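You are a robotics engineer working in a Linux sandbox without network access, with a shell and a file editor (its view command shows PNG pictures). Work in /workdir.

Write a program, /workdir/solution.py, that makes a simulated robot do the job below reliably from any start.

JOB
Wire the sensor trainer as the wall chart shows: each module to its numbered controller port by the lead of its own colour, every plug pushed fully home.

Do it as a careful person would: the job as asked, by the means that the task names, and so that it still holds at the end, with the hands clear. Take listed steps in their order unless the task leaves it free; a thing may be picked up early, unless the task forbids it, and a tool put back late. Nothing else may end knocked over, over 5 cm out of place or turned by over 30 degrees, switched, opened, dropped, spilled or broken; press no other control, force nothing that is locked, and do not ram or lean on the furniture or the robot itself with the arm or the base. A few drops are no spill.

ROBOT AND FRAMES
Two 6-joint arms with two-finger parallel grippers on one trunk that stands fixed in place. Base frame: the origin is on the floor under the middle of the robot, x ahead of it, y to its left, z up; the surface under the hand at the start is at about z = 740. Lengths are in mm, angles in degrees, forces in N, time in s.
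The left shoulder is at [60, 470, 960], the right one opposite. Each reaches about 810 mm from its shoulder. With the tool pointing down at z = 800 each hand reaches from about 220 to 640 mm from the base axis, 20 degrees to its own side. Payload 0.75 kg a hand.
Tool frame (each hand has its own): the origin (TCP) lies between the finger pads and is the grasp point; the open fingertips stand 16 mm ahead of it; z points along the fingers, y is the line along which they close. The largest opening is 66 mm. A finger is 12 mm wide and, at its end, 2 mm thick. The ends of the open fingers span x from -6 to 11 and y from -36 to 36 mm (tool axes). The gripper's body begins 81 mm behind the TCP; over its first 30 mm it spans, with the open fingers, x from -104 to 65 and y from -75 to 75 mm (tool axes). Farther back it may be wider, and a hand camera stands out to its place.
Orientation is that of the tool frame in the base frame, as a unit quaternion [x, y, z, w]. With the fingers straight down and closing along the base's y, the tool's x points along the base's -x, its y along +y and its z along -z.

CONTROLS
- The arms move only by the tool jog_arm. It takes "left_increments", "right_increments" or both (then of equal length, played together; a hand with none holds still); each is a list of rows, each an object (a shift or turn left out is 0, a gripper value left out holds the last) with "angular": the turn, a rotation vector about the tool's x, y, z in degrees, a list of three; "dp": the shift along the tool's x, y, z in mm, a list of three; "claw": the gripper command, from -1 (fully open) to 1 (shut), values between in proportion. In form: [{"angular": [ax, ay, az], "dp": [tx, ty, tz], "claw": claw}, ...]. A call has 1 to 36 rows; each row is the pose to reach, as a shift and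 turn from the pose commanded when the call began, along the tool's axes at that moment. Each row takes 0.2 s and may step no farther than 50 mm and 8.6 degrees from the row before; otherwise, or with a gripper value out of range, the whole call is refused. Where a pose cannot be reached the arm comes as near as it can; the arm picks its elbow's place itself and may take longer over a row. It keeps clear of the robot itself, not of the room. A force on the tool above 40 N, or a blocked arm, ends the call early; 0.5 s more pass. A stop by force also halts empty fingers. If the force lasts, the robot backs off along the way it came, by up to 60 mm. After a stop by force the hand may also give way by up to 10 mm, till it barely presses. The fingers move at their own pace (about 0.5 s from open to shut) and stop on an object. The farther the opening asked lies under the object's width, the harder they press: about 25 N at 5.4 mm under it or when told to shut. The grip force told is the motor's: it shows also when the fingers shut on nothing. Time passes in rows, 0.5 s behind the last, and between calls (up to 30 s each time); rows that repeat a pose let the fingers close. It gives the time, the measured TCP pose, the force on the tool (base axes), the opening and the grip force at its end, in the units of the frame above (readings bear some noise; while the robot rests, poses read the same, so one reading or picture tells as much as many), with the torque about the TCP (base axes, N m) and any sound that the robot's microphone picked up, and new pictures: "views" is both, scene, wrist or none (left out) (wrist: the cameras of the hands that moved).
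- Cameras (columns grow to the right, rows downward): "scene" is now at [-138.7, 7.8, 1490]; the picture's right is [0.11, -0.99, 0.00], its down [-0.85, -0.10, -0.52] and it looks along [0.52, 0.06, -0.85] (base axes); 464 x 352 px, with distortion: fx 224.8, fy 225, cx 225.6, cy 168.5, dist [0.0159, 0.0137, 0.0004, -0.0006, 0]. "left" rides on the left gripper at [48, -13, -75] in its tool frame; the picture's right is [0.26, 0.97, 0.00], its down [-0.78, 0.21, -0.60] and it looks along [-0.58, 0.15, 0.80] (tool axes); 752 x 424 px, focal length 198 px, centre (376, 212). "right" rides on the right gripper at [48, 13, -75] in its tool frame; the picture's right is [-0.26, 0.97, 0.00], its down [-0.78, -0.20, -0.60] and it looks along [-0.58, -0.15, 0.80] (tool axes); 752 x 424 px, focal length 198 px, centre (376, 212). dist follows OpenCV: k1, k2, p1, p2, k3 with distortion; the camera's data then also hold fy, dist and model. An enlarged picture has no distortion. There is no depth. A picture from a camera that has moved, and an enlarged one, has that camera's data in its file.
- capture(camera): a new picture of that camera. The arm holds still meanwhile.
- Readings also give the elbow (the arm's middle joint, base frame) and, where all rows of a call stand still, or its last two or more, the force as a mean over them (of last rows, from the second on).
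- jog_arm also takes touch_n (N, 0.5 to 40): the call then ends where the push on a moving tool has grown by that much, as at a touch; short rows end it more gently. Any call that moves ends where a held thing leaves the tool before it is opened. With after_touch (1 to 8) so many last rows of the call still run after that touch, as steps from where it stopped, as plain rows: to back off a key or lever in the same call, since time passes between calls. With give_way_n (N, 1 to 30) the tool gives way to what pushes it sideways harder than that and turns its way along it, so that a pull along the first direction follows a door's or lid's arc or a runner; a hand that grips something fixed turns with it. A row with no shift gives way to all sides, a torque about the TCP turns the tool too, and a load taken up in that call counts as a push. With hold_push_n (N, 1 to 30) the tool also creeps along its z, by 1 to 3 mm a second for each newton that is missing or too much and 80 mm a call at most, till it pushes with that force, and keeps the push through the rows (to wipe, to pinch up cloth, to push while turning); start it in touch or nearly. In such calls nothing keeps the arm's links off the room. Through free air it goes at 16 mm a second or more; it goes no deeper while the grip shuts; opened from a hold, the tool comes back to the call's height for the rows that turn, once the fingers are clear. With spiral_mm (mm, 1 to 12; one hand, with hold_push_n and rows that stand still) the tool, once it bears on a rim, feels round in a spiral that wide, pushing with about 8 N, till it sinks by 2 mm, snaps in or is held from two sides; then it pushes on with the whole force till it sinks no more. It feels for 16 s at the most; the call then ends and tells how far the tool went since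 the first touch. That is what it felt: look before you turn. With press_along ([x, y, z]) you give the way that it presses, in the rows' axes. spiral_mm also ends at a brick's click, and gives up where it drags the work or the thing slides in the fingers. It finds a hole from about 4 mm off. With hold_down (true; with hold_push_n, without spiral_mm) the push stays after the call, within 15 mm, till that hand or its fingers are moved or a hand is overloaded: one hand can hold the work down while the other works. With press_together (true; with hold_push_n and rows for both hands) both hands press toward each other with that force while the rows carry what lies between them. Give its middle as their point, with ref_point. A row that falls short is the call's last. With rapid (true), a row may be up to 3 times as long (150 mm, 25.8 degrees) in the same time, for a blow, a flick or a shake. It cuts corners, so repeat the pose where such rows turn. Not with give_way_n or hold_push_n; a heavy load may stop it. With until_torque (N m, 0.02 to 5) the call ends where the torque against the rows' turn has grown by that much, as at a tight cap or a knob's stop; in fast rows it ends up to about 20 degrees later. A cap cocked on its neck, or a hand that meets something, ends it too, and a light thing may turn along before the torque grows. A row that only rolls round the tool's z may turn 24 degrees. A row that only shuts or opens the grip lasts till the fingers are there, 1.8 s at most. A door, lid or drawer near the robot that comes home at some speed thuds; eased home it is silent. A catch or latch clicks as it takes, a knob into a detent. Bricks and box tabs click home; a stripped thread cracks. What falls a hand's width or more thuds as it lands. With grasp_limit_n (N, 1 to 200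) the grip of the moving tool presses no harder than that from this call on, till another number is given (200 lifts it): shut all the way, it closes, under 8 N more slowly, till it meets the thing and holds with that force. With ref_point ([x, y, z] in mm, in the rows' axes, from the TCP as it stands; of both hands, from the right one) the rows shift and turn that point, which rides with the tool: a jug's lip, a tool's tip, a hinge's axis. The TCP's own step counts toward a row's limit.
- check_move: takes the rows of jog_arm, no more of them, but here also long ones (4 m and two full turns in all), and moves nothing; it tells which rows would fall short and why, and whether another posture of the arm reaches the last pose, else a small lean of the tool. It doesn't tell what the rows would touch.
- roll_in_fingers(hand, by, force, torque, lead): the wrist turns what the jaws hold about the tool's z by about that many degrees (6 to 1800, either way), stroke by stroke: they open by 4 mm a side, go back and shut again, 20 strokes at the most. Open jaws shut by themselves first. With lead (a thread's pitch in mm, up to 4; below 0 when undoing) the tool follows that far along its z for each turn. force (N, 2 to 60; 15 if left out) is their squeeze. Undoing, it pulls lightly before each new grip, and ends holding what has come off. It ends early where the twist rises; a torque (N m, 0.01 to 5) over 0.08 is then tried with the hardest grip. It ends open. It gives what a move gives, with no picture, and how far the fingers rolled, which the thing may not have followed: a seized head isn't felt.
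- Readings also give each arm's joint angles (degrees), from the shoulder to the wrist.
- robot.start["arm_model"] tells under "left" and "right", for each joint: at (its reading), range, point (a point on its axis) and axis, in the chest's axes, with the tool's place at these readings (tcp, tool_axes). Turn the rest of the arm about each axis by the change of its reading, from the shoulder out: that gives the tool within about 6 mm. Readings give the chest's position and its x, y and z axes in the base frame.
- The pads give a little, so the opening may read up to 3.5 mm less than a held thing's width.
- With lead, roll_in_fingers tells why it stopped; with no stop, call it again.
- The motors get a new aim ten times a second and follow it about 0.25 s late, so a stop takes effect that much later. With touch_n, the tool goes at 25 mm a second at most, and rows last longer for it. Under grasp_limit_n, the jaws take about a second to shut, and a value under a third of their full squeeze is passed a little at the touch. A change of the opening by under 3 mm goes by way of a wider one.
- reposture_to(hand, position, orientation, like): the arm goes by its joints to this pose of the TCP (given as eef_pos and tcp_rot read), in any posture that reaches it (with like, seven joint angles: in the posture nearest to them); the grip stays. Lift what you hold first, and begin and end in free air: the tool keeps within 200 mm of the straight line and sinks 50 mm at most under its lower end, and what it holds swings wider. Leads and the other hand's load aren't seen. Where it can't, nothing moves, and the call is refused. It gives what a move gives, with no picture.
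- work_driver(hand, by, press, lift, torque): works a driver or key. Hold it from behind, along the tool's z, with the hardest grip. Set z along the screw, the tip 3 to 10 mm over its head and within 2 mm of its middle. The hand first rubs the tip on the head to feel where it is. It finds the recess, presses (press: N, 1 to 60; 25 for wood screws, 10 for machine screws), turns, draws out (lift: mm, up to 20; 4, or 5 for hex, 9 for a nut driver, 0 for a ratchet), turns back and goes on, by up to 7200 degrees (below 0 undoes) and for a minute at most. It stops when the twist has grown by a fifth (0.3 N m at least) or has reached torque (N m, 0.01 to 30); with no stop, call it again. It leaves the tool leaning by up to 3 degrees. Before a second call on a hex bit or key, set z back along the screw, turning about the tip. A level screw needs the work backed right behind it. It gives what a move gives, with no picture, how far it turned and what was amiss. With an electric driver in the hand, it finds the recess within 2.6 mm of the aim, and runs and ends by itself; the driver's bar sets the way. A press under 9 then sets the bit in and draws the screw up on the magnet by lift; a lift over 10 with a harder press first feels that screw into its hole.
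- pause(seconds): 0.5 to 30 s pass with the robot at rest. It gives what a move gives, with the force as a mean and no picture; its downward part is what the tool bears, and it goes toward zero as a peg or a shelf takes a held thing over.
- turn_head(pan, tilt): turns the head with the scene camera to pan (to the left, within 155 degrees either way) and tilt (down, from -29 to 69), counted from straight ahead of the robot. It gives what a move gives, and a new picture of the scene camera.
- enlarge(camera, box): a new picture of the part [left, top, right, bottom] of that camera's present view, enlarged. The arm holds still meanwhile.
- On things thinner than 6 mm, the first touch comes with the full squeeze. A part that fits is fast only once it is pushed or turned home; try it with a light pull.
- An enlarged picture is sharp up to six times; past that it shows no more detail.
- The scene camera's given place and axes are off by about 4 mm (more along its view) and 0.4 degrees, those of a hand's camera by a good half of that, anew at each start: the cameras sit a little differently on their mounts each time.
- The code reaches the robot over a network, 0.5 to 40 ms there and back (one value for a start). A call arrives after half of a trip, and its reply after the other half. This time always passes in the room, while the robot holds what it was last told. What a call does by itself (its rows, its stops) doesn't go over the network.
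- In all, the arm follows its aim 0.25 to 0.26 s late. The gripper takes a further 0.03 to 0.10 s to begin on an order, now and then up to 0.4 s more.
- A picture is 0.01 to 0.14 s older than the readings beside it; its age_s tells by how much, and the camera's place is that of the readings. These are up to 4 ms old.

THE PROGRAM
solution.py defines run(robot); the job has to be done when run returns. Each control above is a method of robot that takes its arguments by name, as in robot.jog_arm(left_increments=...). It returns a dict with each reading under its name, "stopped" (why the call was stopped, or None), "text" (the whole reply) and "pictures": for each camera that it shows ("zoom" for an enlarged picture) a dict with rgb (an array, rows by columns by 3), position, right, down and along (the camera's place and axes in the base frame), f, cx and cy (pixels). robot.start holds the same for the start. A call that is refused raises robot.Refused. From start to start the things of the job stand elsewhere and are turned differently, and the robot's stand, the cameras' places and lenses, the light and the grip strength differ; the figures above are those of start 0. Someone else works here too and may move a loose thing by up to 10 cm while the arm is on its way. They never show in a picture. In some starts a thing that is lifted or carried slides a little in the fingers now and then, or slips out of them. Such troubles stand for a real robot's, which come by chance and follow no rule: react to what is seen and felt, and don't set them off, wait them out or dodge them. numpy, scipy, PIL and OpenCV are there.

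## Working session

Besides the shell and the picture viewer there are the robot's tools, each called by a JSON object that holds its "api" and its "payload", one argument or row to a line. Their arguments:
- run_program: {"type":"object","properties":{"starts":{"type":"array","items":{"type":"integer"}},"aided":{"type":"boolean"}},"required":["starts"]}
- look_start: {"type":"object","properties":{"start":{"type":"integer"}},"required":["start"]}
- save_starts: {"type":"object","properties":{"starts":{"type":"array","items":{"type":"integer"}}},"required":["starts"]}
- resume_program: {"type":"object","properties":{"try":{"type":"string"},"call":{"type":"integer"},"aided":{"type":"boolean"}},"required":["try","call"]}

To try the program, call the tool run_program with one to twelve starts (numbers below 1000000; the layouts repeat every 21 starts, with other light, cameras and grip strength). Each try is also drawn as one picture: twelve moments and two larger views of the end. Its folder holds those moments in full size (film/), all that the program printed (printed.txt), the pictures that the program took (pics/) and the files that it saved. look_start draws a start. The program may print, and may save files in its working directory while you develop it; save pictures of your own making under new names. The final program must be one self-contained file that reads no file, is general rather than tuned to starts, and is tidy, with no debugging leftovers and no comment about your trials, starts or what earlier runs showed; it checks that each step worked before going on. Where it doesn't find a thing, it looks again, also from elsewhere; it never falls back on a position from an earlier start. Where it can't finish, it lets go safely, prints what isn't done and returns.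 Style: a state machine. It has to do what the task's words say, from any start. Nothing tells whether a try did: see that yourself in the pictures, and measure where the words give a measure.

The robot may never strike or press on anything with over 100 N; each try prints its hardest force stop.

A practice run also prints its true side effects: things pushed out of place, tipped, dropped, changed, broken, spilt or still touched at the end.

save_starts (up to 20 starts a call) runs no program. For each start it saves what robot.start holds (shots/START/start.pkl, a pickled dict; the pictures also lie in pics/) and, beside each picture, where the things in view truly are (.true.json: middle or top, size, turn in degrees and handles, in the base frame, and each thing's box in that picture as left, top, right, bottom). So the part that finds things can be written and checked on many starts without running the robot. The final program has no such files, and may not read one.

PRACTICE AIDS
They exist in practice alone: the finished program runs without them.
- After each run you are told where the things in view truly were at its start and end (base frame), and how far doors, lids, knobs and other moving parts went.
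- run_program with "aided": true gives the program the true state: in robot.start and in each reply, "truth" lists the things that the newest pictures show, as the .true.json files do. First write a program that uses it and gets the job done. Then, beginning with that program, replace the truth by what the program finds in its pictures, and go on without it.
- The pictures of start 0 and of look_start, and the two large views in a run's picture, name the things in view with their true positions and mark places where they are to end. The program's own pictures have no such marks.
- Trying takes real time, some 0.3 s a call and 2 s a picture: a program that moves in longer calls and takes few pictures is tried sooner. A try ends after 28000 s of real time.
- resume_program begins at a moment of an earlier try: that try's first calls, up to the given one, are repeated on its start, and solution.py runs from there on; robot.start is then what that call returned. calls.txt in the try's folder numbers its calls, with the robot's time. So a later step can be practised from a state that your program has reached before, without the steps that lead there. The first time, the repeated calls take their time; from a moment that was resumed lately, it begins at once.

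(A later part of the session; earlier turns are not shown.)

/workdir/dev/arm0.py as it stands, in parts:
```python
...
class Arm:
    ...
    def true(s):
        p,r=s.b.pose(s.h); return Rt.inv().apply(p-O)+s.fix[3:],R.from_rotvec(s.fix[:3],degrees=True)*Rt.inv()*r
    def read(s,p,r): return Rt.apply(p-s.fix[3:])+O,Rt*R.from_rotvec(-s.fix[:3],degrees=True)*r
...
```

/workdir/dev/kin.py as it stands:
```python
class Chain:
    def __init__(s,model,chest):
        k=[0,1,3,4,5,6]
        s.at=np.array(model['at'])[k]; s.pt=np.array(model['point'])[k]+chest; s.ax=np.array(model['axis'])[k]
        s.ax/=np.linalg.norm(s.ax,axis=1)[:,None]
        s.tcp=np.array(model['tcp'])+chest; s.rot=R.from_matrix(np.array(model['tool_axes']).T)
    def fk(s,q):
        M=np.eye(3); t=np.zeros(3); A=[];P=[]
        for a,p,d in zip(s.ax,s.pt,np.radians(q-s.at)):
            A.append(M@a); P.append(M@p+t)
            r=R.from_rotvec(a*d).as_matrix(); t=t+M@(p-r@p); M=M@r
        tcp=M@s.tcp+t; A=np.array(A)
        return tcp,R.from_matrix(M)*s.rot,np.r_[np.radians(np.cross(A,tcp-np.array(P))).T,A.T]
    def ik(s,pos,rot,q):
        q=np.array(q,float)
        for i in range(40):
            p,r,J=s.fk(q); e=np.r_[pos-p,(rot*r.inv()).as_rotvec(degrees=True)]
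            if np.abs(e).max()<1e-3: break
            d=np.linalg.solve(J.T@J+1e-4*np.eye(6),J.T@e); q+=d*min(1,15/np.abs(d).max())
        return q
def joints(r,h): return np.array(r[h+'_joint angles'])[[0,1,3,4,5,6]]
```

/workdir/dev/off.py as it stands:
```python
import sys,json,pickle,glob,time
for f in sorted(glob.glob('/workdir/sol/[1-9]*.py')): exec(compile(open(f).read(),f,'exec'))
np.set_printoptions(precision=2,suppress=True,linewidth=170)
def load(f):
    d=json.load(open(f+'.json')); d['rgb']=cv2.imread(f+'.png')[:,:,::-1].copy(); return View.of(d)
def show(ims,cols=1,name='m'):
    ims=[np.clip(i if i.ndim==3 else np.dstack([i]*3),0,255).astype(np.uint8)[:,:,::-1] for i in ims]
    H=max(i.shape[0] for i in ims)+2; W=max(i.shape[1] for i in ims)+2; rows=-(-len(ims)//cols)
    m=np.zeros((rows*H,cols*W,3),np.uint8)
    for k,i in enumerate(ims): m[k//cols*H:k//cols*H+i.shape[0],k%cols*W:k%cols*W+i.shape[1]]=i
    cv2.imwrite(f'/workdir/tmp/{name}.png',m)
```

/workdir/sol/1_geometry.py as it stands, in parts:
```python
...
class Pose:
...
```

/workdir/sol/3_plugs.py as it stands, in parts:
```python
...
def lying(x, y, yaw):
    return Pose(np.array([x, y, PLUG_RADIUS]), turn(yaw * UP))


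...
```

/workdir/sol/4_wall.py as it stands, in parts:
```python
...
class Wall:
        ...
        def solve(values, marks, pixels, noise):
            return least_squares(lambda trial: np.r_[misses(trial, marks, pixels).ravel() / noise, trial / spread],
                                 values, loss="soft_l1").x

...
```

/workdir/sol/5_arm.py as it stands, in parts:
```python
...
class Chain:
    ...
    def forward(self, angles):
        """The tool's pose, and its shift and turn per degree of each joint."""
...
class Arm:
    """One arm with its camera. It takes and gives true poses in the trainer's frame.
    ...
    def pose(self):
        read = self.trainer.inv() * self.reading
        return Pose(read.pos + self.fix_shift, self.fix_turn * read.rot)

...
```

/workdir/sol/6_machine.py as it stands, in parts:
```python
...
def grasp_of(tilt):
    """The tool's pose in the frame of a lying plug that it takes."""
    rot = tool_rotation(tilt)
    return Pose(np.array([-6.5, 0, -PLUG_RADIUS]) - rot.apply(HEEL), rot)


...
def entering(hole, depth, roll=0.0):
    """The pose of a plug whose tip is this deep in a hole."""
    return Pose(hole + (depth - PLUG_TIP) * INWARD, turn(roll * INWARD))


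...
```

View /workdir/start0/pics/000_scene.png

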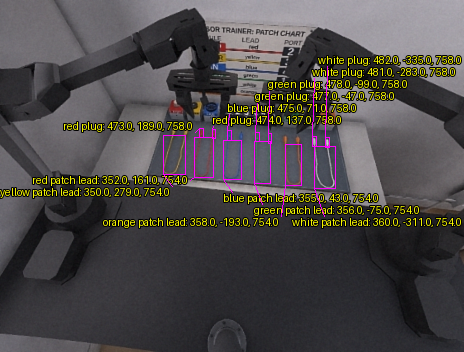

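```bash
cd /workdir && grep -E "task|hole \[|hole None|^   tip|push|ENTER|heard|held|LAY_DOWN" runs/013_start0/printed.txt | cut -c1-150 | sed -n 30,330p
```

```text
72 ENTER 84.0 red port 2
   tip [ 6.84 -0.51 -0.16]
   heard snap stopped None
   push 8 tip [13.02 -1.04 -0.06]
   held 0.78 [ 1.75  0.43 12.81] tilt 26.1 yaw 0.3 tip [-22.49   0.58  24.7 ] toe [ 7.46 -0.48  0.07]
  task Socket(colour='blue', name='its module', y=170, wired=False, tries=1) [-69.74  85.13   6.  ] left 22 0 True
   held 0.74 [ 1.63  0.36 11.76] tilt 23.7 yaw 0.5 tip [-23.08   0.6   22.63] toe [ 7.78 -0.45 -1.2 ]
   held 0.72 [ 0.62  0.66 13.83] tilt 21.1 yaw -0.2 tip [-24.56   0.57  23.56] toe [ 6.03 -0.64  0.  ]
   hole [0.   0.34 0.29] tip [-12.96   1.52   0.55]
   tip [-3.74 -0.24 -1.25]
   tip [-2.87  1.01  0.23]
   tip [-3.18  0.14  0.12]
   held 0.74 [ 0.62  0.66 13.85] tilt 20.8 yaw -0.2 tip [-24.61   0.54  23.45] toe [ 6.02 -0.63 -0.02]
96 ENTER 112.7 blue its module
   tip [ 5.31 -0.38 -0.42]
   heard snap stopped None
   push 8 tip [14.84 -0.26 -0.65]
   held 0.73 [ 0.62  0.69 13.83] tilt 20.8 yaw -0.1 tip [-24.62   0.63  23.41] toe [ 6.03 -0.68 -0.04]
  task Socket(colour='green', name='port 1', y=90, wired=False, tries=1) [-70.02 -33.     6.  ] right 22 0 False
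   held 0.74 [ 2.01 -0.82 14.79] tilt 19.7 yaw 0.2 tip [-23.4   -0.71  23.91] toe [7.01 0.78 1.24]
113 LAY_DOWN 132.5 green port 1
  task Socket(colour='orange', name='port 5', y=-54, wired=False, tries=1) [ -69.74 -150.94    6.  ] right 22 0 True
   held 0.63 [ 3.41 -0.57 12.37] tilt 22.6 yaw 0.0 tip [-21.51  -0.55  22.76] toe [ 9.16  0.56 -0.11]
   held 0.73 [ 3.23 -0.64 12.71] tilt 21.8 yaw 0.2 tip [-21.84  -0.57  22.73] toe [ 8.87  0.62 -0.02]
   hole [0.   0.   0.19] tip [-13.17   2.67   2.3 ]
   tip [-2.4   0.43  1.79]
   tip [-3.17  0.92  1.54]
   tip [-3.46  1.42  1.25]
   tip [-3.07  1.08 -0.85]
   held 0.60 [ 3.61 -0.57 11.93] tilt 22.9 yaw -0.1 tip [-21.27  -0.64  22.42] toe [ 9.51  0.59 -0.42]
136 ENTER 160.0 orange port 5
   tip [-0.82  5.29 -4.2 ]
   held 0.56 [ 3.31 -0.67 12.58] tilt 21.6 yaw -0.1 tip [-21.79  -0.73  22.51] toe [ 8.99  0.68 -0.16]
   held 0.63 [ 3.14 -0.71 12.94] tilt 21.1 yaw 0.0 tip [-22.05  -0.7   22.63] toe [8.7  0.71 0.02]
   hole [0.   0.05 0.24] tip [-12.89  -0.31  -0.66]
   tip [-2.8  -0.21 -1.34]
   tip [-3.01 -0.64 -0.44]
   held 0.61 [ 3.42 -0.68 12.4 ] tilt 22.0 yaw -0.3 tip [-21.61  -0.81  22.5 ] toe [ 9.16  0.71 -0.23]
145 ENTER 168.1 orange port 5
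   tip [ 6.29 -0.08  0.73]
   heard snap stopped None
   push 8 tip [13.13  0.15  0.51]
   held 0.60 [ 3.48 -0.58 12.51] tilt 21.4 yaw 0.2 tip [-21.67  -0.51  22.34] toe [ 9.17  0.54 -0.21]
  task Socket(colour='green', name='its module', y=-170, wired=False, tries=1) [-69.97 -85.     6.  ] right 22 0 True
   held 0.69 [ 4.03 -0.75 13.33] tilt 21.2 yaw 0.1 tip [-21.13  -0.7   23.11] toe [9.39 0.73 0.79]
   held 0.63 [ 4.07 -0.71 13.37] tilt 21.5 yaw 0.2 tip [-21.05  -0.63  23.26] toe [9.41 0.68 0.88]
   hole [ 0.    1.42 -1.93] tip [-13.11   1.61   1.49]
   tip [-2.08  1.34  1.16]
   tip [-2.23  0.49  0.79]
   tip [-2.3   1.04 -0.46]
   tip [-3.4  -0.46 -0.03]
   held 0.65 [ 4.14 -0.68 13.28] tilt 21.3 yaw 0.2 tip [-21.01  -0.57  23.11] toe [9.51 0.69 0.76]
170 ENTER 197.5 green its module
   tip [6.95 0.48 0.27]
   heard snap stopped None
   push 8 tip [12.83  0.46  0.22]
   held 0.65 [ 4.33 -0.66 12.86] tilt 20.0 yaw -0.1 tip [-21.03  -0.72  22.11] toe [9.84 0.7  0.18]
  task Socket(colour='white', name='port 6', y=-90, wired=False, tries=2) [ -68.07 -269.04    6.  ] right 22 0 True
   held 0.63 [ 3.38 -0.47 11.4 ] tilt 23.4 yaw -0.0 tip [-21.4   -0.48  22.13] toe [ 9.52  0.48 -0.89]
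   held 0.74 [ 2.85 -0.65 12.55] tilt 21.5 yaw 0.4 tip [-22.28  -0.45  22.43] toe [ 8.57  0.59 -0.35]
   hole [0.   0.11 0.29] tip [-13.     2.01  -0.34]
   tip [-2.56 -0.56  0.53]
   held 0.74 [ 2.84 -0.66 12.56] tilt 21.5 yaw 0.3 tip [-22.28  -0.53  22.46] toe [ 8.56  0.61 -0.34]
192 ENTER 221.6 white port 6
   tip [ 6.73 -0.32  0.34]
   heard snap stopped None
   push 8 tip [13.19 -0.12  0.26]
   held 0.73 [ 2.96 -0.64 12.43] tilt 21.5 yaw -0.1 tip [-22.16  -0.69  22.31] toe [ 8.72  0.65 -0.43]
  task Socket(colour='white', name='its module', y=-245, wired=False, tries=1) [ -67.45 -322.87    6.  ] right 22 0 True
   held 0.64 [ 3.   -0.52 12.72] tilt 23.8 yaw -0.2 tip [-21.69  -0.61  23.63] toe [8.65 0.55 0.23]
   held 0.68 [ 3.68 -0.32 11.41] tilt 25.5 yaw -0.8 tip [-20.68  -0.68  23.04] toe [ 9.81  0.45 -0.4 ]
   hole [ 0.    3.59 -2.61] tip [-15.18   0.5    0.92]
   tip [-4.89  0.28  0.45]
   held 0.71 [ 3.3  -0.41 12.12] tilt 24.8 yaw -0.4 tip [-21.21  -0.61  23.42] toe [ 9.16  0.48 -0.06]
218 ENTER 249.1 white its module
   tip [-1.13  1.94 -9.04]
   held 0.69 [ 4.49 -0.51 10.9 ] tilt 9.4 yaw -1.5 tip [-22.14  -1.21  15.33] toe [10.18  0.73 -3.48]
   held 0.65 [ 4.05 -0.56 11.78] tilt 6.8 yaw -0.7 tip [-22.76  -0.89  14.99] toe [ 9.48  0.65 -3.12]
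224 LAY_DOWN 254.1 white its module
  task Socket(colour='orange', name='its module', y=-320, wired=False, tries=1) [ -63.38 -204.12    6.  ] right 22 0 True
   held 0.67 [ 2.71 -0.71 13.69] tilt 22.4 yaw -0.3 tip [-22.26  -0.83  23.96] toe [8.   0.74 0.79]
   held 0.65 [ 3.29 -0.54 12.64] tilt 23.5 yaw -0.5 tip [-21.46  -0.79  23.42] toe [8.94 0.63 0.2 ]
   hole None tip [-13.84   0.64   0.19]
   held 0.65 [ 3.08 -0.58 12.94] tilt 23.5 yaw -0.5 tip [-21.69  -0.84  23.68] toe [8.63 0.68 0.38]
   hole None tip [-13.53   0.59   0.04]
   held 0.62 [ 3.01 -0.59 13.14] tilt 23.2 yaw -0.4 tip [-21.8   -0.78  23.78] toe [8.48 0.68 0.49]
   hole None tip [-13.38   0.65  -0.01]
   tip [-3.56  0.11 -0.06]
   held 0.63 [ 3.16 -0.57 12.82] tilt 23.5 yaw -0.6 tip [-21.6   -0.86  23.6 ] toe [8.74 0.68 0.31]
246 ENTER 277.9 orange its module
   tip [-2.02  0.99 -8.24]
   held 0.63 [ 3.57 -0.68 12.66] tilt 12.8 yaw -0.5 tip [-22.76  -0.91  18.63] toe [ 9.09  0.69 -1.4 ]
   held 0.64 [ 3.61 -0.66 12.63] tilt 11.4 yaw -0.3 tip [-22.85  -0.82  17.99] toe [ 9.1   0.64 -1.62]
252 LAY_DOWN 282.8 orange its module
  task Socket(colour='white', name='its module', y=-245, wired=False, tries=2) [ -80.34 -261.3     6.  ] right 22 0 True
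   held 0.68 [ 1.61 -0.39 12.15] tilt 25.9 yaw -1.3 tip [-22.66  -1.02  23.96] toe [ 7.62  0.58 -0.57]
   held 0.73 [ 1.66 -0.4  12.17] tilt 25.7 yaw -1.3 tip [-22.67  -1.02  23.87] toe [ 7.65  0.58 -0.56]
   hole [ 0.    3.24 -3.59] tip [-15.33   1.93   0.87]
   tip [-4.85  1.35  0.81]
   tip [-5.01  0.42 -2.09]
   tip [-3.69  0.41  0.03]
   held 0.66 [ 1.82 -0.3  11.49] tilt 25.0 yaw -1.2 tip [-22.65  -0.88  22.89] toe [ 8.08  0.49 -1.2 ]
274 ENTER 309.3 white its module
   tip [ 1.52  0.55 -6.82]
   held 0.66 [ 1.61 -0.65 11.19] tilt 5.7 yaw -1.0 tip [-25.25  -1.12  13.86] toe [ 7.04  0.89 -4.11]
   held 0.65 [ 1.57 -0.68 11.33] tilt 5.5 yaw -0.5 tip [-25.31  -0.94  13.91] toe [ 6.98  0.87 -4.  ]
280 LAY_DOWN 314.6 white its module
  task Socket(colour='orange', name='its module', y=-320, wired=False, tries=2) [ -81.77 -319.21    6.  ] right 22 0 True
   held 0.61 [-0.15 -0.69 15.26] tilt 22.3 yaw 0.3 tip [-25.13  -0.53  25.51] toe [4.78 0.67 1.16]
   held 0.61 [ 0.37 -0.57 14.19] tilt 23.8 yaw -0.3 tip [-24.33  -0.69  25.09] toe [5.64 0.6  0.5 ]
   hole None tip [-14.35   0.32   0.66]
   held 0.63 [ 0.53 -0.53 13.87] tilt 24.0 yaw -0.6 tip [-24.13  -0.8   24.87] toe [5.91 0.59 0.3 ]
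   hole None tip [-14.62   0.21   0.79]
   held 0.59 [-0.09 -0.74 15.08] tilt 22.6 yaw -0.2 tip [-25.01  -0.84  25.47] toe [4.88 0.76 1.03]
   hole None tip [-13.48   0.16   0.57]
   tip [-3.99 -0.16  0.29]
   held 0.59 [ 0.25 -0.59 14.45] tilt 23.4 yaw -0.2 tip [-24.53  -0.66  25.16] toe [5.43 0.61 0.65]
302 ENTER 338.4 orange its module
   tip [-2.19  1.15 -9.41]
   held 0.61 [ 0.45 -0.82 14.04] tilt 8.9 yaw -0.4 tip [-26.23  -1.01  18.2 ] toe [ 5.68  0.85 -1.1 ]
   held 0.57 [ 0.84 -0.77 13.24] tilt 9.5 yaw -0.8 tip [-25.78  -1.16  17.71] toe [ 6.21  0.85 -1.76]
308 LAY_DOWN 343.3 orange its module
   heard thud stopped None
  task Socket(colour='green', name='port 1', y=90, wired=False, tries=2) [-83.92  -9.87   6.  ] right 22 0 False
   held 0.68 [ 2.87 -0.71 13.63] tilt 22.5 yaw -0.4 tip [-22.06  -0.9   23.98] toe [8.17 0.77 0.83]
323 LAY_DOWN 362.3 green port 1
  task Socket(colour='yellow', name='its module', y=245, wired=False, tries=1) [-70.32 320.83   6.  ] left 22 0 True
   held 0.72 [ 2.19  0.55 12.07] tilt 23.8 yaw 0.6 tip [-22.51   0.83  22.98] toe [ 8.16 -0.63 -0.69]
   held 0.70 [ 2.19  0.56 12.12] tilt 23.4 yaw 0.4 tip [-22.59   0.76  22.86] toe [ 8.13 -0.62 -0.7 ]
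   hole [0.   0.31 0.17] tip [-14.07   0.02   0.08]
   tip [-2.83 -0.65 -0.44]
   held 0.74 [ 2.67  0.33 11.16] tilt 24.7 yaw 0.5 tip [-21.86   0.58  22.45] toe [ 8.99 -0.43 -1.19]
344 ENTER 386.4 yellow its module
   tip [ 5.88 -0.63  0.1 ]
   heard snap stopped None
   push 8 tip [12.59 -0.96  0.61]
   held 0.74 [ 2.19  0.58 12.08] tilt 23.4 yaw 0.6 tip [-22.59   0.85  22.81] toe [ 8.14 -0.67 -0.73]
  task Socket(colour='red', name='its module', y=320, wired=False, tries=1) [-69.18 202.84   6.  ] left 22 0 True
   held 0.84 [ 2.02  0.63 13.69] tilt 21.3 yaw -0.5 tip [-23.13   0.38  23.52] toe [ 7.38 -0.56  0.41]
   held 0.79 [ 2.51  0.52 12.69] tilt 22.9 yaw 0.1 tip [-22.36   0.58  23.19] toe [ 8.21 -0.54 -0.13]
   hole [ 0.    0.08 -0.23] tip [-14.55   0.02   0.69]
   tip [-3.92 -1.23  0.23]
   tip [-3.2   0.07 -0.57]
   held 0.75 [ 2.18  0.55 13.45] tilt 21.5 yaw -0.5 tip [-22.94   0.33  23.33] toe [ 7.62 -0.51  0.22]
368 ENTER 413.9 red its module
   tip [ 7.36 -0.5   0.5 ]
   heard snap stopped None
   push 8 tip [13.61 -0.94  0.47]
   held 0.77 [ 2.37  0.47 12.98] tilt 21.7 yaw -0.3 tip [-22.71   0.35  22.98] toe [ 7.96 -0.42 -0.14]
  task Socket(colour='yellow', name='port 3', y=18, wired=False, tries=1) [-66.51 265.22   6.  ] left 22 -10 True
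  task Socket(colour='orange', name='its module', y=-320, wired=False, tries=3) [ -91.39 -295.05    6.  ] right 22 0 True
   held 0.62 [ 2.06 -0.25 10.85] tilt 27.4 yaw -0.2 tip [-21.91  -0.35  23.29] toe [ 8.64  0.37 -1.3 ]
   held 0.59 [ 2.32 -0.12 10.38] tilt 28.0 yaw -0.6 tip [-21.52  -0.39  23.04] toe [ 9.1   0.48 -1.47]
   hole None tip [-14.19   1.95   1.07]
   held 0.54 [ 2.26 -0.13 10.48] tilt 27.8 yaw -0.5 tip [-21.62  -0.36  23.08] toe [ 9.    0.46 -1.43]
   hole None tip [-14.09   1.97   1.08]
   held 0.55 [2.6  0.05 9.76] tilt 29.1 yaw -0.5 tip [-20.98  -0.18  22.91] toe [ 9.67  0.24 -1.74]
   hole None tip [-14.73   2.15   0.94]
   tip [-6.21  0.78 -2.11]
   tip [-6.13  0.71 -2.26]
   tip [-5.99 -0.7  -2.39]
   tip [-5.33 -0.7  -1.41]
   held 0.58 [ 1.47 -0.48 11.6 ] tilt 20.5 yaw -0.8 tip [-23.82  -0.86  21.04] toe [ 7.59  0.8  -1.78]
408 ENTER 458.3 orange its module
   tip [ 0.39 -3.69 -9.97]
   held 0.58 [ 3.33 -0.53  9.73] tilt 1.6 yaw -1.8 tip [-23.65  -1.36  10.49] toe [ 8.48  1.58 -5.88]
   held 0.57 [ 2.76 -0.65 11.12] tilt -3.7 yaw -0.7 tip [-24.18  -0.95   9.38] toe [ 7.42  1.47 -5.21]
414 LAY_DOWN 463.5 orange its module
  task Socket(colour='white', name='its module', y=-245, wired=False, tries=3) [ -68.49 -252.22    6.  ] right 22 0 True
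   held 0.81 [ 3.16 -0.56 14.32] tilt 22.4 yaw 0.3 tip [-21.8   -0.44  24.62] toe [8.19 0.52 1.56]
   held 0.73 [ 3.7  -0.5  13.36] tilt 23.3 yaw -0.5 tip [-21.09  -0.73  24.06] toe [9.03 0.57 1.03]
   hole [ 0.    1.46 -3.17] tip [-11.55   0.02   1.94]
   tip [-1.86  1.13  2.  ]
   tip [-3.57  0.38  1.  ]
   tip [-3.71  0.58  0.2 ]
   held 0.71 [ 3.38 -0.53 14.05] tilt 22.0 yaw -0.2 tip [-21.65  -0.61  24.16] toe [8.5  0.64 1.29]
436 ENTER 490.1 white its module
   tip [-1.34  1.05 -7.76]
   held 0.70 [ 4.16 -0.56 13.43] tilt 7.6 yaw -0.7 tip [-22.61  -0.87  16.98] toe [ 9.41  0.55 -1.4 ]
   held 0.68 [ 4.57 -0.49 12.57] tilt 8.1 yaw -0.8 tip [-22.16  -0.88  16.36] toe [ 9.95  0.44 -2.1 ]
442 LAY_DOWN 495.1 white its module
  task Socket(colour='green', name='port 1', y=90, wired=False, tries=3) [-83.04 -11.43   6.  ] right 22 0 False
   held 0.70 [ 2.62 -0.74 12.33] tilt 21.6 yaw -0.6 tip [-22.49  -1.03  22.26] toe [ 8.42  0.82 -0.63]
457 LAY_DOWN 514.5 green port 1
  task Socket(colour='yellow', name='port 3', y=18, wired=False, tries=2) [-66.38 266.55   6.  ] left 22 -10 True
   held 0.79 [ 3.38  0.4  11.91] tilt 26.0 yaw -0.7 tip [-20.88   0.06  23.76] toe [ 9.33 -0.28  0.01]
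   held 0.80 [ 3.78  0.31 11.1 ] tilt 26.8 yaw -0.0 tip [-20.33   0.3   23.26] toe [10.05 -0.33 -0.41]
   hole [ 0.   -0.38  0.17] tip [-13.89   1.71   2.59]
   tip [-3.19  0.61  0.71]
   tip [-2.43  1.22  0.68]
   tip [-1.56  0.95  0.42]
   tip [-3.19 -0.03 -0.14]
   held 0.77 [ 3.71  0.38 11.26] tilt 26.5 yaw 0.2 tip [-20.45   0.47  23.31] toe [ 9.91 -0.43 -0.33]
481 ENTER 544.7 yellow port 3
   tip [ 5.97 -1.02  0.22]
   push 8 tip [10.94 -1.59  0.36]
   heard snap stopped None
   push 13 tip [13.06 -1.68  0.95]
   held 0.85 [ 3.27  0.5  12.51] tilt 25.8 yaw -0.3 tip [-21.03   0.37  24.27] toe [ 8.97 -0.44  0.47]
  task Socket(colour='white', name='its module', y=-245, wired=False, tries=4) [ -68.8  -251.16    6.  ] right 22 0 True
   held 0.70 [ 2.7  -0.34 11.94] tilt 26.1 yaw -0.2 tip [-21.55  -0.42  23.82] toe [ 8.7   0.36 -0.26]
   held 0.72 [ 2.68 -0.34 12.12] tilt 25.6 yaw -0.2 tip [-21.67  -0.43  23.78] toe [ 8.6   0.37 -0.19]
   hole [ 0.    2.75 -2.17] tip [-13.15   1.48   1.48]
   tip [-3.94  0.95  0.26]
   tip [-4.05  0.29  0.26]
   held 0.68 [ 2.4  -0.44 12.67] tilt 24.5 yaw -0.1 tip [-22.17  -0.49  23.86] toe [8.12 0.45 0.03]
505 ENTER 573.5 white its module
   tip [ 1.75  0.3  -6.17]
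   held 0.70 [ 2.43 -0.61 11.93] tilt 8.3 yaw -1.0 tip [-24.28  -1.08  15.81] toe [ 7.93  0.71 -2.97]
   held 0.64 [ 2.67 -0.49 11.41] tilt 9.0 yaw -0.9 tip [-23.99  -0.92  15.65] toe [ 8.29  0.57 -3.33]
511 LAY_DOWN 578.5 white its module
  task Socket(colour='orange', name='its module', y=-320, wired=False, tries=4) [ -78.65 -321.74    6.  ] right 22 0 True
   held 0.63 [ 2.34 -0.63 13.45] tilt 22.4 yaw -0.2 tip [-22.62  -0.73  23.74] toe [7.76 0.66 0.43]
   held 0.60 [ 2.92 -0.47 12.31] tilt 23.7 yaw -0.8 tip [-21.81  -0.85  23.15] toe [ 8.72  0.59 -0.21]
   hole [ 0.    2.96 -4.72] tip [-14.95   0.09   1.31]
   tip [-5.19  0.07 -0.51]
   held 0.63 [ 2.5  -0.6  13.19] tilt 22.4 yaw -0.3 tip [-22.47  -0.76  23.46] toe [8.   0.66 0.23]
535 ENTER 605.6 orange its module
   tip [-3.16  1.3  -9.9 ]
   held 0.62 [ 3.34 -0.6  12.11] tilt 13.3 yaw -0.9 tip [-22.94  -1.04  18.31] toe [ 8.99  0.61 -1.92]
   held 0.65 [ 3.24 -0.65 12.33] tilt 12.4 yaw -0.8 tip [-23.13  -1.01  18.13] toe [ 8.82  0.62 -1.87]
541 LAY_DOWN 610.5 orange its module
  task Socket(colour='blue', name='port 4', y=-18, wired=False, tries=2) [-70.37  31.36   6.  ] right 27 0 True
   held 0.60 [ 1.68 -0.62 15.3 ] tilt 26.8 yaw -0.6 tip [-22.42  -0.92  27.47] toe [6.27 0.7  2.38]
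   held 0.52 [ 1.99 -0.66 16.76] tilt 32.7 yaw -0.4 tip [-20.72  -0.85  31.36] toe [5.46 0.52 4.45]
   hole [ 0.   -0.07  0.75] tip [-14.63   3.76  -4.73]
   tip [-6.93  3.77  1.13]
   tip [-6.35  2.65 -0.09]
   tip [-4.58  3.09  0.04]
   tip [-5.19  2.25 -0.24]
   held 0.61 [ 1.63 -0.56 15.72] tilt 26.9 yaw 0.0 tip [-22.43  -0.56  27.95] toe [6.04 0.43 2.78]
565 ENTER 641.2 blue port 4
   tip [-0.54  6.08 -2.59]
   held 0.56 [ 1.51 -0.59 15.83] tilt 25.7 yaw 0.1 tip [-22.81  -0.52  27.54] toe [5.94 0.46 2.7 ]
   held 0.74 [ 1.28 -0.76 16.22] tilt 24.8 yaw -0.0 tip [-23.24  -0.77  27.53] toe [5.61 0.66 2.85]
   hole [ 0.   -0.06  0.53] tip [-11.75  -1.38  -0.17]
   tip [-4.92  0.08 -0.54]
   held 0.75 [ 1.47 -0.66 15.83] tilt 25.3 yaw -0.1 tip [-22.93  -0.7   27.38] toe [5.92 0.58 2.63]
573 ENTER 647.8 blue port 4
   tip [-0.65  5.51 -2.86]
   held 0.67 [ 1.58 -0.61 15.67] tilt 25.3 yaw 0.1 tip [-22.82  -0.58  27.22] toe [6.09 0.51 2.54]
   held 0.69 [ 1.39 -0.66 15.93] tilt 25.1 yaw -0.0 tip [-23.05  -0.67  27.4 ] toe [5.82 0.58 2.67]
   hole [0.   0.09 0.57] tip [-10.49   1.41  -3.03]
   tip [-3.22  1.41  0.75]
   tip [-2.99  1.15  0.82]
   tip [-3.87 -0.07 -0.01]
   held 0.73 [ 1.2  -0.77 16.43] tilt 24.6 yaw 0.1 tip [-23.34  -0.75  27.68] toe [5.46 0.68 2.99]
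582 ENTER 655.8 blue port 4
   tip [ 0.41  3.76 -2.27]
   held 0.73 [ 1.48 -0.7  15.87] tilt 25.2 yaw -0.0 tip [-22.96  -0.71  27.35] toe [5.92 0.67 2.65]
   held 0.78 [ 1.49 -0.68 15.82] tilt 25.3 yaw 0.0 tip [-22.93  -0.68  27.34] toe [5.94 0.65 2.62]
   hole None tip [-11.    -2.4    0.18]
   held 0.73 [ 1.85 -0.58 15.09] tilt 26.2 yaw -0.3 tip [-22.39  -0.71  26.99] toe [6.54 0.6  2.21]
   hole None tip [-11.55  -2.34   0.36]
   held 0.74 [ 1.9  -0.57 14.99] tilt 26.2 yaw -0.3 tip [-22.34  -0.71  26.9 ] toe [6.63 0.6  2.14]
   hole None tip [-11.63  -2.35   0.42]
   tip [-4.39  1.36 -0.62]
   tip [-4.22  0.5  -0.18]
   held 0.68 [ 1.44 -0.7  15.94] tilt 25.1 yaw 0.0 tip [-23.01  -0.69  27.41] toe [5.85 0.92 2.61]
593 ENTER 664.0 blue port 4
   tip [-0.02  4.48 -2.57]
   held 0.74 [ 2.07 -0.52 14.68] tilt 26.5 yaw -0.4 tip [-22.09  -0.7   26.74] toe [6.91 0.74 1.91]
596 LAY_DOWN 666.6 blue port 4
  task Socket(colour='green', name='port 1', y=90, wired=False, tries=4) [-82.51 -10.27   6.  ] right 27 30 True
   held 0.73 [ 3.66 -0.69 12.15] tilt 25.7 yaw -0.2 tip [-20.68  -0.79  23.84] toe [9.47 0.73 0.27]
613 LAY_DOWN 688.0 green port 1
  task Socket(colour='blue', name='port 4', y=-18, wired=False, tries=3) [-86.35 -50.17   6.  ] right 18 10 True
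   held 0.66 [ 0.17 -0.66 12.51] tilt 18.7 yaw 0.1 tip [-25.41  -0.59  21.14] toe [ 6.02  0.67 -1.64]
   held 0.67 [ 0.17 -0.69 12.51] tilt 18.0 yaw -0.2 tip [-25.52  -0.77  20.84] toe [ 5.99  0.75 -1.71]
   hole [ 0.   -0.5   0.43] tip [-12.67   0.22   1.34]
   tip [-4.59  1.17  1.62]
   tip [-2.64  0.88  1.23]
   tip [-3.22  0.53 -0.35]
   held 0.68 [ 0.24 -0.67 12.41] tilt 18.3 yaw -0.3 tip [-25.4   -0.79  20.87] toe [ 6.1   0.76 -1.74]
636 ENTER 717.6 blue port 4
   tip [ 1.02  2.17 -3.68]
   held 0.71 [-0.07 -0.85 12.41] tilt 10.7 yaw -1.2 tip [-26.6   -1.4   17.41] toe [ 5.49  1.06 -2.58]
   held 0.60 [ 0.25 -0.64 11.61] tilt 10.0 yaw -0.6 tip [-26.34  -0.95  16.29] toe [ 5.92  0.84 -3.38]
642 LAY_DOWN 722.3 blue port 4
  task Socket(colour='blue', name='port 4', y=-18, wired=False, tries=4) [-82.88 -24.24   6.  ] right 22 10 True
   held 0.70 [ 1.28 -0.73 14.42] tilt 22.8 yaw -0.5 tip [-23.6   -0.98  24.9 ] toe [6.39 0.84 0.94]
   held 0.65 [ 1.59 -0.66 13.88] tilt 22.8 yaw -0.7 tip [-23.29  -0.99  24.35] toe [6.89 0.77 0.57]
   hole [ 0.   -0.09  0.32] tip [-13.36   0.6    2.12]
   tip [-3.84  1.91  1.19]
   tip [-4.   -0.33  0.29]
   held 0.62 [ 1.61 -0.63 13.93] tilt 23.0 yaw -0.5 tip [-23.24  -0.88  24.5 ] toe [6.89 0.74 0.64]
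666 ENTER 751.8 blue port 4
   tip [-0.59  3.67 -3.67]
   held 0.62 [ 2.05 -0.53 12.96] tilt 21.7 yaw -1.0 tip [-23.03  -1.02  22.94] toe [ 7.66  0.66 -0.26]
   held 0.66 [ 1.38 -0.69 14.22] tilt 20.1 yaw -0.5 tip [-23.97  -0.94  23.5 ] toe [6.6  0.79 0.46]
   hole [0.   0.01 0.46] tip [-10.8   -0.63  -0.45]
   tip [-2.92  0.19  0.12]
   held 0.63 [ 1.78 -0.61 13.41] tilt 21.4 yaw -1.0 tip [-23.35  -1.06  23.27] toe [7.25 0.73 0.01]
674 ENTER 758.1 blue port 4
   tip [ 0.82  2.17 -5.41]
   held 0.65 [ 2.3  -0.53 12.03] tilt 13.1 yaw -1.6 tip [-23.99  -1.28  18.14] toe [ 7.99  0.72 -2.22]
   held 0.62 [ 2.29 -0.48 11.91] tilt 11.3 yaw -1.2 tip [-24.18  -1.04  17.21] toe [ 7.93  0.59 -2.59]
680 LAY_DOWN 762.5 blue port 4
  task Socket(colour='green', name='port 1', y=90, wired=False, tries=5) [-83.84  31.97   6.  ] left 22 0 True
   held 0.73 [ 0.57  0.73 14.57] tilt 22.2 yaw 0.2 tip [-24.43   0.84  24.76] toe [ 5.7  -0.77  0.77]
   held 0.70 [ 0.36  0.75 14.88] tilt 21.7 yaw 0.1 tip [-24.72   0.79  24.88] toe [ 5.39 -0.85  0.87]
```

```bash
cd /workdir && nproc; free -g | head -2; for d in runs/012_*; do ls -l --time-style=full-iso $d/pics | awk '{print $7,$9}' | sed -n '2p;$p'; ls -l --time-style=full-iso $d/printed.txt | awk '{print $7}'; done; head -30 runs/013_start0/calls.txt | cut -c1-200; ls runs/013_start0/pics | wc -l; ls runs/013_start0/film; ls runs/013_start0 | grep -v -E '^(d|v)[0-9]'
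```

```text
2
               total        used        free      shared  buff/cache   available
Mem:               3           0           3           0           0           3
00:00:00.000000000 000_left.json
00:00:00.000000000 006_zoom.png
16:28:56.355842409
00:00:00.000000000 000_left.json
00:00:00.000000000 006_zoom.png
16:28:54.938722054
00:00:00.000000000 000_left.json
00:00:00.000000000 006_zoom.png
16:28:55.120239397
00:00:00.000000000 000_left.json
00:00:00.000000000 006_zoom.png
16:28:54.539182928
1 1.9 s reposture_to
2 1.9 s capture
3 4.1 s reposture_to
4 4.1 s capture
5 5.6 s turn_head
6 5.6 s enlarge
7 5.8 s enlarge
8 5.8 s enlarge
9 5.9 s enlarge
10 6.0 s enlarge
11 8.1 s enlarge
12 8.4 s enlarge
13 14.4 s jog_arm
14 14.4 s capture
15 16.5 s jog_arm
16 16.5 s capture
17 16.7 s enlarge
18 18.8 s jog_arm
19 18.8 s enlarge
20 20.6 s jog_arm
21 22.7 s reposture_to
22 22.7 s enlarge
23 23.0 s enlarge
24 27.6 s jog_arm
25 27.6 s capture
26 27.8 s enlarge
27 29.8 s jog_arm
28 29.8 s enlarge
29 31.6 s jog_arm
30 33.4 s reposture_to
764
00_0s.png
01_39s.png
02_80s.png
03_122s.png
04_174s.png
05_241s.png
06_300s.png
07_423s.png
08_581s.png
09_718s.png
10_847s.png
11_962s.png
calls.txt
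film
film.png
pics
printed.txt
solution.py
wall.pkl
```

```bash
cd /workdir && cat dev/reach2.py; cat dev/am0.py | head -c 1800; ls dev
```

```text
exec(open('/workdir/dev/base.py').read()); exec(open('/workdir/dev/kin.py').read())
s=pickle.load(open('/workdir/shots/3/start.pkl','rb'))
CH={h:Chain(s['arm_model'][h],np.array(s['chest position'])) for h in('left','right')}
def ori(tilt,yaw=0,roll=0): return R.from_euler('yxz',[180-tilt,roll,yaw],degrees=True)
def q(h,p,r):
    c=CH[h]; qq=c.ik(np.array(p,float),r,c.at); e=np.linalg.norm(c.fk(qq)[0]-p)
    return qq if e<.1 else None
pairs=[(321,245),(269,18),(203,320),(151,54),(85,170),(33,-18),(-33,90),(-85,-170),(-151,-54),(-203,-320),(-269,-90),(-321,-245)]
for px,cy in((476,-14),(483,12),(483,73),(481,124),(472,182),(418,193),(416,70)):
    print('layout',px,cy)
    for a,b in pairs:
        best=[]
        for h in CH:
            for tilt in(17,22,27,32):
                g=q(h,[px-3,cy+a,770],ori(tilt))
                if g is None: continue
                for roll in(0,10,-10,20,-20,30,-30):
                    r=ori(tilt,0,roll); k=q(h,np.array([px+70.6-13,cy+b,780])-r.apply([3,0,12]),r)
                    if k is None: continue
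                    c=sum((max(0,45-z[2])/8)**2+(max(0,20-abs(z[4]))/4)**2 for z in(g,k))+((tilt-20)/5)**2+(roll/10)**2
                    best.append((round(c,1),h,tilt,roll,g.round(),k.round()))
        best.sort(key=lambda t:t[0])
        if not best or best[0][0]>2.5: print('  ',a,b,best[0] if best else None)
AM={'left': {'at': [60.11, 12.8, 0.0, 67.92, -0.08, 100.21, 59.84], 'range': [[-175.0, 175.0], [-104.0, 70.0], [0.0, 0.0], [2.0, 178.0], [-175.0, 175.0], [-105.0, 126.0], [-175.0, 175.0]], 'point': [[60.0, 470.0, -48.0], [60.0, 470.0, 0.0], [60.0, 470.0, 0.0], [122.1, 362.0, 279.3], [220.4, 190.9, 311.6], [269.6, 105.3, 327.7], [268.9, 106.9, 223.0]], 'axis': [[0.0, 0.0, -1.0], [0.867, 0.4984, 0.0], [0.0, 0.0, 0.0], [0.867, 0.4984, 0.0], [-0.4918, 0.8556, -0.1612], [0.8669, 0.4986, 0.0014], [0.0069, -0.0149, 0.9999]], 'slides': [False, False, False, False, False, False, False], 'tcp': [268.3, 108.3, 128.0], 'tool_axes': [[-1.0, 0.0035, 0.0062], [0.0036, 0.9999, 0.0149], [-0.0061, 0.0149, -0.9999]]}, 'right': {'at': [60.45, 15.12, 0.0, 69.15, 0.02, 96.57, 60.14], 'range': [[-175.0, 175.0], [-104.0, 70.0], [0.0, 0.0], [2.0, 178.0], [-175.0, 175.0], [-105.0, 126.0], [-175.0, 175.0]], 'point': [[60.0, -470.0, -48.1], [60.0, -470.0, 0.0], [60.0, -470.0, 0.0], [126.9, -351.9, 274.1], [225.1, -178.8, 294.1], [274.2, -92.3, 304.0], [273.4, -93.6, 199.3]], 'axis': [[0.0, 0.0, 1.0], [-0.8699, 0.4932, 0.0], [0.0, 0.0, 0.0], [-0.8699, 0.4932, 0.0], [0.4908, 0.8656, 0.0999], [-0.8699, 0.4932, 0.0003], [-0.0075, -0.0126, -0.9999]], 'slides': [False, False, False, False, False, False, False], 'tcp': [272.7, -94.8, 104.3], 'tool_axes': [[-1.0, -0.0045, 0.0068], [-0.0046, 0.9999, -0.0125], [-0.0067, -0.0126, -0.9999]]}}
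CHEST=[-0.0, -0.2, 959.9]
am0.py
arm0.py
ba1.py
ba2.py
base.py
e1.py
e2.py
e3.py
e3h.py
e4.py
e5.py
e6.py
e7.py
e8.py
e9.py
fing.py
geo.py
id1.py
kin.py
off.py
plug0.py
reach.py
reach2.py
rect1.py
t1.py
t2.py
t3.py
t4.py
t5.py
vis0.py
```

```bash
cd /workdir && cat > dev/reach3.py <<'EOF'
exec(open('/workdir/dev/off.py').read())
class Rb: pass
rb=Rb(); rb.start=pickle.load(open('/workdir/shots/0/start.pkl','rb'))
A={s:Arm(rb,s) for s in('left','right')}
for a in A.values():
    a.chain.limits=np.array([[-999,999]]*6)
print(A['left'].chain.rest)
def q(side,pose):
    c=A[side].chain; an=c.solve(pose,c.rest); e=np.linalg.norm(c.forward(an)[0].pos-pose.pos)
    return an if e<.1 else None
if __name__=='__main__':
  for X in (546,):
    for yb in (300,200,100,50,20,0,-20,-40,-60,-80,-100):
      for tilt,roll in ((22,0),(27,0),(22,-15),(27,-30),(35,0)):
        fr=Pose(np.array([X,0,752.]),Rotation.identity())
        g=grasp_of(tilt)
        a=q('left',fr*lying(-70.6,yb,0)*g); b=q('left',fr*entering(np.array([0,yb,28.]),14,roll)*g)
        print(X,yb,tilt,roll,None if a is None else a.round(),None if b is None else b.round())
EOF
python3 dev/reach3.py
```

```text
[ 60.11  12.8   67.92  -0.08 100.21  59.84]
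546 300 22 0 [ 27.  29. 114. -30.  20.  54.] [ 23.  32. 101. -18.  28.  38.]
546 300 27 0 [ 28.  28. 118. -52.  16.  76.] [ 24.  31. 105. -30.  22.  50.]
546 300 22 -15 [ 27.  29. 114. -30.  20.  54.] [ 17.  31. 106.  22.  19.   1.]
546 300 27 -30 [ 28.  28. 118. -52.  16.  76.] [ 11.  31. 113.  85.  21. -60.]
546 300 35 0 [ 30.  28. 123. -98.  17. 124.] [ 26.  30. 111. -66.  16.  87.]
546 200 22 0 [ 39.  35. 101. -28.  30.  61.] [ 34.  39.  87. -21.  37.  49.]
546 200 27 0 [ 40.  35. 104. -42.  26.  75.] [ 36.  38.  92. -30.  32.  59.]
546 200 22 -15 [ 39.  35. 101. -28.  30.  61.] [29. 36. 95.  4. 23. 28.]
546 200 27 -30 [ 40.  35. 104. -42.  26.  75.] [ 25.  35. 105.  77.  13. -41.]
546 200 35 0 [ 43.  34. 109. -68.  25. 104.] [ 38.  37.  98. -52.  26.  81.]
546 100 22 0 [ 48.  45.  80. -24.  42.  64.] [ 43.  50.  65. -20.  50.  54.]
546 100 27 0 [ 49.  44.  84. -33.  38.  73.] [ 44.  49.  70. -27.  45.  61.]
546 100 22 -15 [ 48.  45.  80. -24.  42.  64.] [39. 45. 78. -5. 31. 46.]
546 100 27 -30 [ 49.  44.  84. -33.  38.  73.] [36. 41. 91. 31. 10. 14.]
546 100 35 0 [ 52.  44.  89. -51.  35.  91.] [ 47.  47.  77. -42.  39.  76.]
546 50 22 0 [ 51.  52.  66. -22.  50.  64.] [ 47.  59.  47. -18.  59.  54.]
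546 50 27 0 [ 53.  51.  70. -30.  46.  71.] [ 48.  56.  54. -25.  53.  60.]
546 50 22 -15 [ 51.  52.  66. -22.  50.  64.] [43. 51. 65. -7. 38. 51.]
546 50 27 -30 [ 53.  51.  70. -30.  46.  71.] [41. 46. 81. 10. 14. 39.]
546 50 35 0 [ 55.  50.  76. -45.  42.  86.] [ 50.  54.  62. -38.  46.  72.]
546 20 22 0 [ 53.  57.  55. -21.  56.  63.] [ 49.  68.  30. -18.  69.  53.]
546 20 27 0 [ 55.  56.  60. -28.  51.  70.] [ 50.  63.  40. -24.  60.  59.]
546 20 22 -15 [ 53.  57.  55. -21.  56.  63.] [45. 56. 56. -8. 43. 53.]
546 20 27 -30 [ 55.  56.  60. -28.  51.  70.] [43. 49. 74.  3. 17. 48.]
546 20 35 0 [ 57.  54.  66. -41.  47.  83.] [ 52.  60.  51. -35.  52.  70.]
546 0 22 0 [ 54.  62.  46. -20.  60.  63.] None
546 0 27 0 [ 56.  60.  52. -27.  55.  69.] [ 51.  71.  24. -22.  68.  57.]
546 0 22 -15 [ 54.  62.  46. -20.  60.  63.] [47. 60. 48. -8. 47. 54.]
546 0 27 -30 [ 56.  60.  52. -27.  55.  69.] [45. 52. 69. -1. 20. 53.]
546 0 35 0 [ 58.  58.  59. -39.  50.  80.] [ 53.  65.  41. -33.  57.  67.]
546 -20 22 0 [ 56.  68.  34. -20.  67.  62.] None
546 -20 27 0 [ 57.  65.  42. -26.  61.  67.] None
546 -20 22 -15 [ 56.  68.  34. -20.  67.  62.] [48. 65. 38. -9. 52. 55.]
546 -20 27 -30 [ 57.  65.  42. -26.  61.  67.] [46. 55. 63. -3. 23. 56.]
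546 -20 35 0 [ 59.  62.  50. -37.  54.  78.] [ 54.  73.  24. -31.  65.  63.]
546 -40 22 0 None None
546 -40 27 0 [ 58.  73.  25. -24.  69.  64.] None
546 -40 22 -15 None [49. 74. 18. -8. 62. 54.]
546 -40 27 -30 [ 58.  73.  25. -24.  69.  64.] [48. 58. 56. -5. 26. 58.]
546 -40 35 0 [ 60.  68.  39. -35.  60.  75.] None
546 -60 22 0 None None
546 -60 27 0 None None
546 -60 22 -15 None None
546 -60 27 -30 None [49. 62. 48. -6. 31. 60.]
546 -60 35 0 [ 61.  80.  14. -32.  71.  68.] None
546 -80 22 0 None None
546 -80 27 0 None None
546 -80 22 -15 None None
546 -80 27 -30 None [50. 67. 37. -6. 36. 61.]
546 -80 35 0 None None
546 -100 22 0 None None
546 -100 27 0 None None
546 -100 22 -15 None None
546 -100 27 -30 None None
546 -100 35 0 None None
```

```bash
cd /workdir && python3 - <<'EOF'
import json,glob
for s in range(21):
    fs=glob.glob(f'shots/{s}/pics/*scene*.true.json')+glob.glob(f'shots/{s}/*scene*.true.json')
    if not fs: continue
    d=json.load(open(fs[0]))
    if s==0: print(json.dumps(d)[:1500])
EOF
```

```text
{"time_s": 0.0, "things": [{"name": "red patch lead", "centre": [352.0, 161.0, 754.0], "corners": [[451.0, 137.0, 758.0], [450.0, 189.0, 758.0], [273.0, 176.0, 754.0], [269.0, 140.0, 754.0]], "top_z": 758.0, "box": [194, 137, 213, 177]}, {"name": "red plug", "centre": [473.0, 189.0, 758.0], "size": [12.0, 12.0, 50.0], "yaw": -89.0, "tilt": 90, "foot_top_z": [752.0, 764.0], "box": [199, 128, 203, 137]}, {"name": "red plug", "centre": [474.0, 137.0, 758.0], "size": [12.0, 12.0, 50.0], "yaw": -89.0, "tilt": 90, "foot_top_z": [752.0, 764.0], "box": [212, 129, 215, 138]}, {"name": "yellow patch lead", "centre": [350.0, 279.0, 754.0], "corners": [[449.0, 255.0, 758.0], [448.0, 307.0, 758.0], [268.0, 296.0, 754.0], [270.0, 260.0, 754.0]], "top_z": 758.0, "box":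 [163, 135, 185, 174]}, {"name": "yellow plug", "centre": [471.0, 307.0, 758.0], "size": [12.0, 12.0, 50.0], "yaw": -89.0, "tilt": 90, "foot_top_z": [752.0, 764.0]}, {"name": "yellow plug", "centre": [472.0, 255.0, 758.0], "size": [12.0, 12.0, 50.0], "yaw": -89.0, "tilt": 90, "foot_top_z": [752.0, 764.0]}, {"name": "blue patch lead", "centre": [355.0, 43.0, 754.0], "corners": [[453.0, 19.0, 758.0], [452.0, 71.0, 758.0], [276.0, 63.0, 754.0], [278.0, 22.0, 754.0]], "top_z": 758.0, "box": [223, 140, 241, 179]}, {"name": "blue plug", "centre": [475.0, 71.0, 758.0], "size": [12.0, 12.0, 50.0], "yaw": -89.0, "tilt": 90, "foot_top_z": [752.0, 764.0], "box": [227, 130, 231, 140]}, {"name": "blue plug", "centre": [476.0, 19.0, 758.0],
```

```bash
cd /workdir && grep -n -A12 "^213 CARRY\|^21[0-9] AIM" runs/013_start0/printed.txt | cut -c1-200 | head -40; ls runs/013_start0/pics | sed -n '170,200p' | tr '\n' ' '; grep -n "^21[0-9] " runs/013_start0/calls.txt
```

```text
350:213 CARRY 243.8 white its module
351-   214 settle right [ -43.96 -243.73   41.54] err [0.44 0.75 0.69] [ 0.45 -0.28 -0.36] F [-5.5 -2.3  1.3] gap 10.8 [ 0.    0.11 -0.12  0.1   0.4  -0.61]
352:214 AIM 247.0 white its module
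353-   held 0.68 [ 3.68 -0.32 11.41] tilt 25.5 yaw -0.8 tip [-20.68  -0.68  23.04] toe [ 9.81  0.45 -0.4 ]
354-   hole [ 0.    3.59 -2.61] tip [-15.18   0.5    0.92]
355-   217 settle right [ -33.52 -240.75   37.65] err [-1.92  0.35  0.38] [-0.02 -0.15 -0.14] F [-8.6 -3.8  2.6] gap 10.8 [-0.23  0.26 -0.48  0.7   0.13 -1.  ]
356-   tip [-4.89  0.28  0.45]
357-   held 0.71 [ 3.3  -0.41 12.12] tilt 24.8 yaw -0.4 tip [-21.21  -0.61  23.42] toe [ 9.16  0.48 -0.06]
358-218 ENTER 249.1 white its module
359-   219 move right [ -29.79 -238.89   29.65] err [-9.72  2.12 -8.12] [-0.79  1.83 -0.01] F [-20.6  -6.6   1.7] gap 10.8
360-   tip [-1.13  1.94 -9.04]
361-   held 0.69 [ 4.49 -0.51 10.9 ] tilt 9.4 yaw -1.5 tip [-22.14  -1.21  15.33] toe [10.18  0.73 -3.48]
362-   221 move right [ -41.82 -240.74   29.85] err [ 2.61 -1.47  0.26] [-0.29  0.12  0.35] F [ 6.7  3.9 -3.8] gap 10.8
363-221 AIM 251.7 white its module
364-   223 settle right [ -35.82 -240.72   37.25] err [1.56 0.14 0.37] [0.27 0.02 0.29] F [-6.5 -2.8  1.1] gap 10.8 [ 0.2  -0.12  0.35 -0.46 -0.06  0.78]
208_zoom.png 210_zoom.json 210_zoom.png 214_zoom.json 214_zoom.png 216_right.json 216_right.png 217_zoom.json 217_zoom.png 219_zoom.json 219_zoom.png 223_zoom.json 223_zoom.png 228_zoom.json 228_zoom.png 229_zoom.json 229_zoom.png 231_right.json 231_right.png 233_right.json 233_right.png 235_right.json 235_right.png 236_zoom.json 236_zoom.png 239_zoom.json 239_zoom.png 242_zoom.json 242_zoom.png 244_right.json 244_right.png 210:210 241.5 s enlarge
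211:211 242.8 s jog_arm
212:212 243.8 s jog_arm
213:213 243.8 s enlarge
214:214 247.0 s jog_arm
215:215 247.0 s capture
216:216 247.2 s enlarge
217:217 249.1 s jog_arm
218:218 249.1 s enlarge
219:219 250.7 s jog_arm
```

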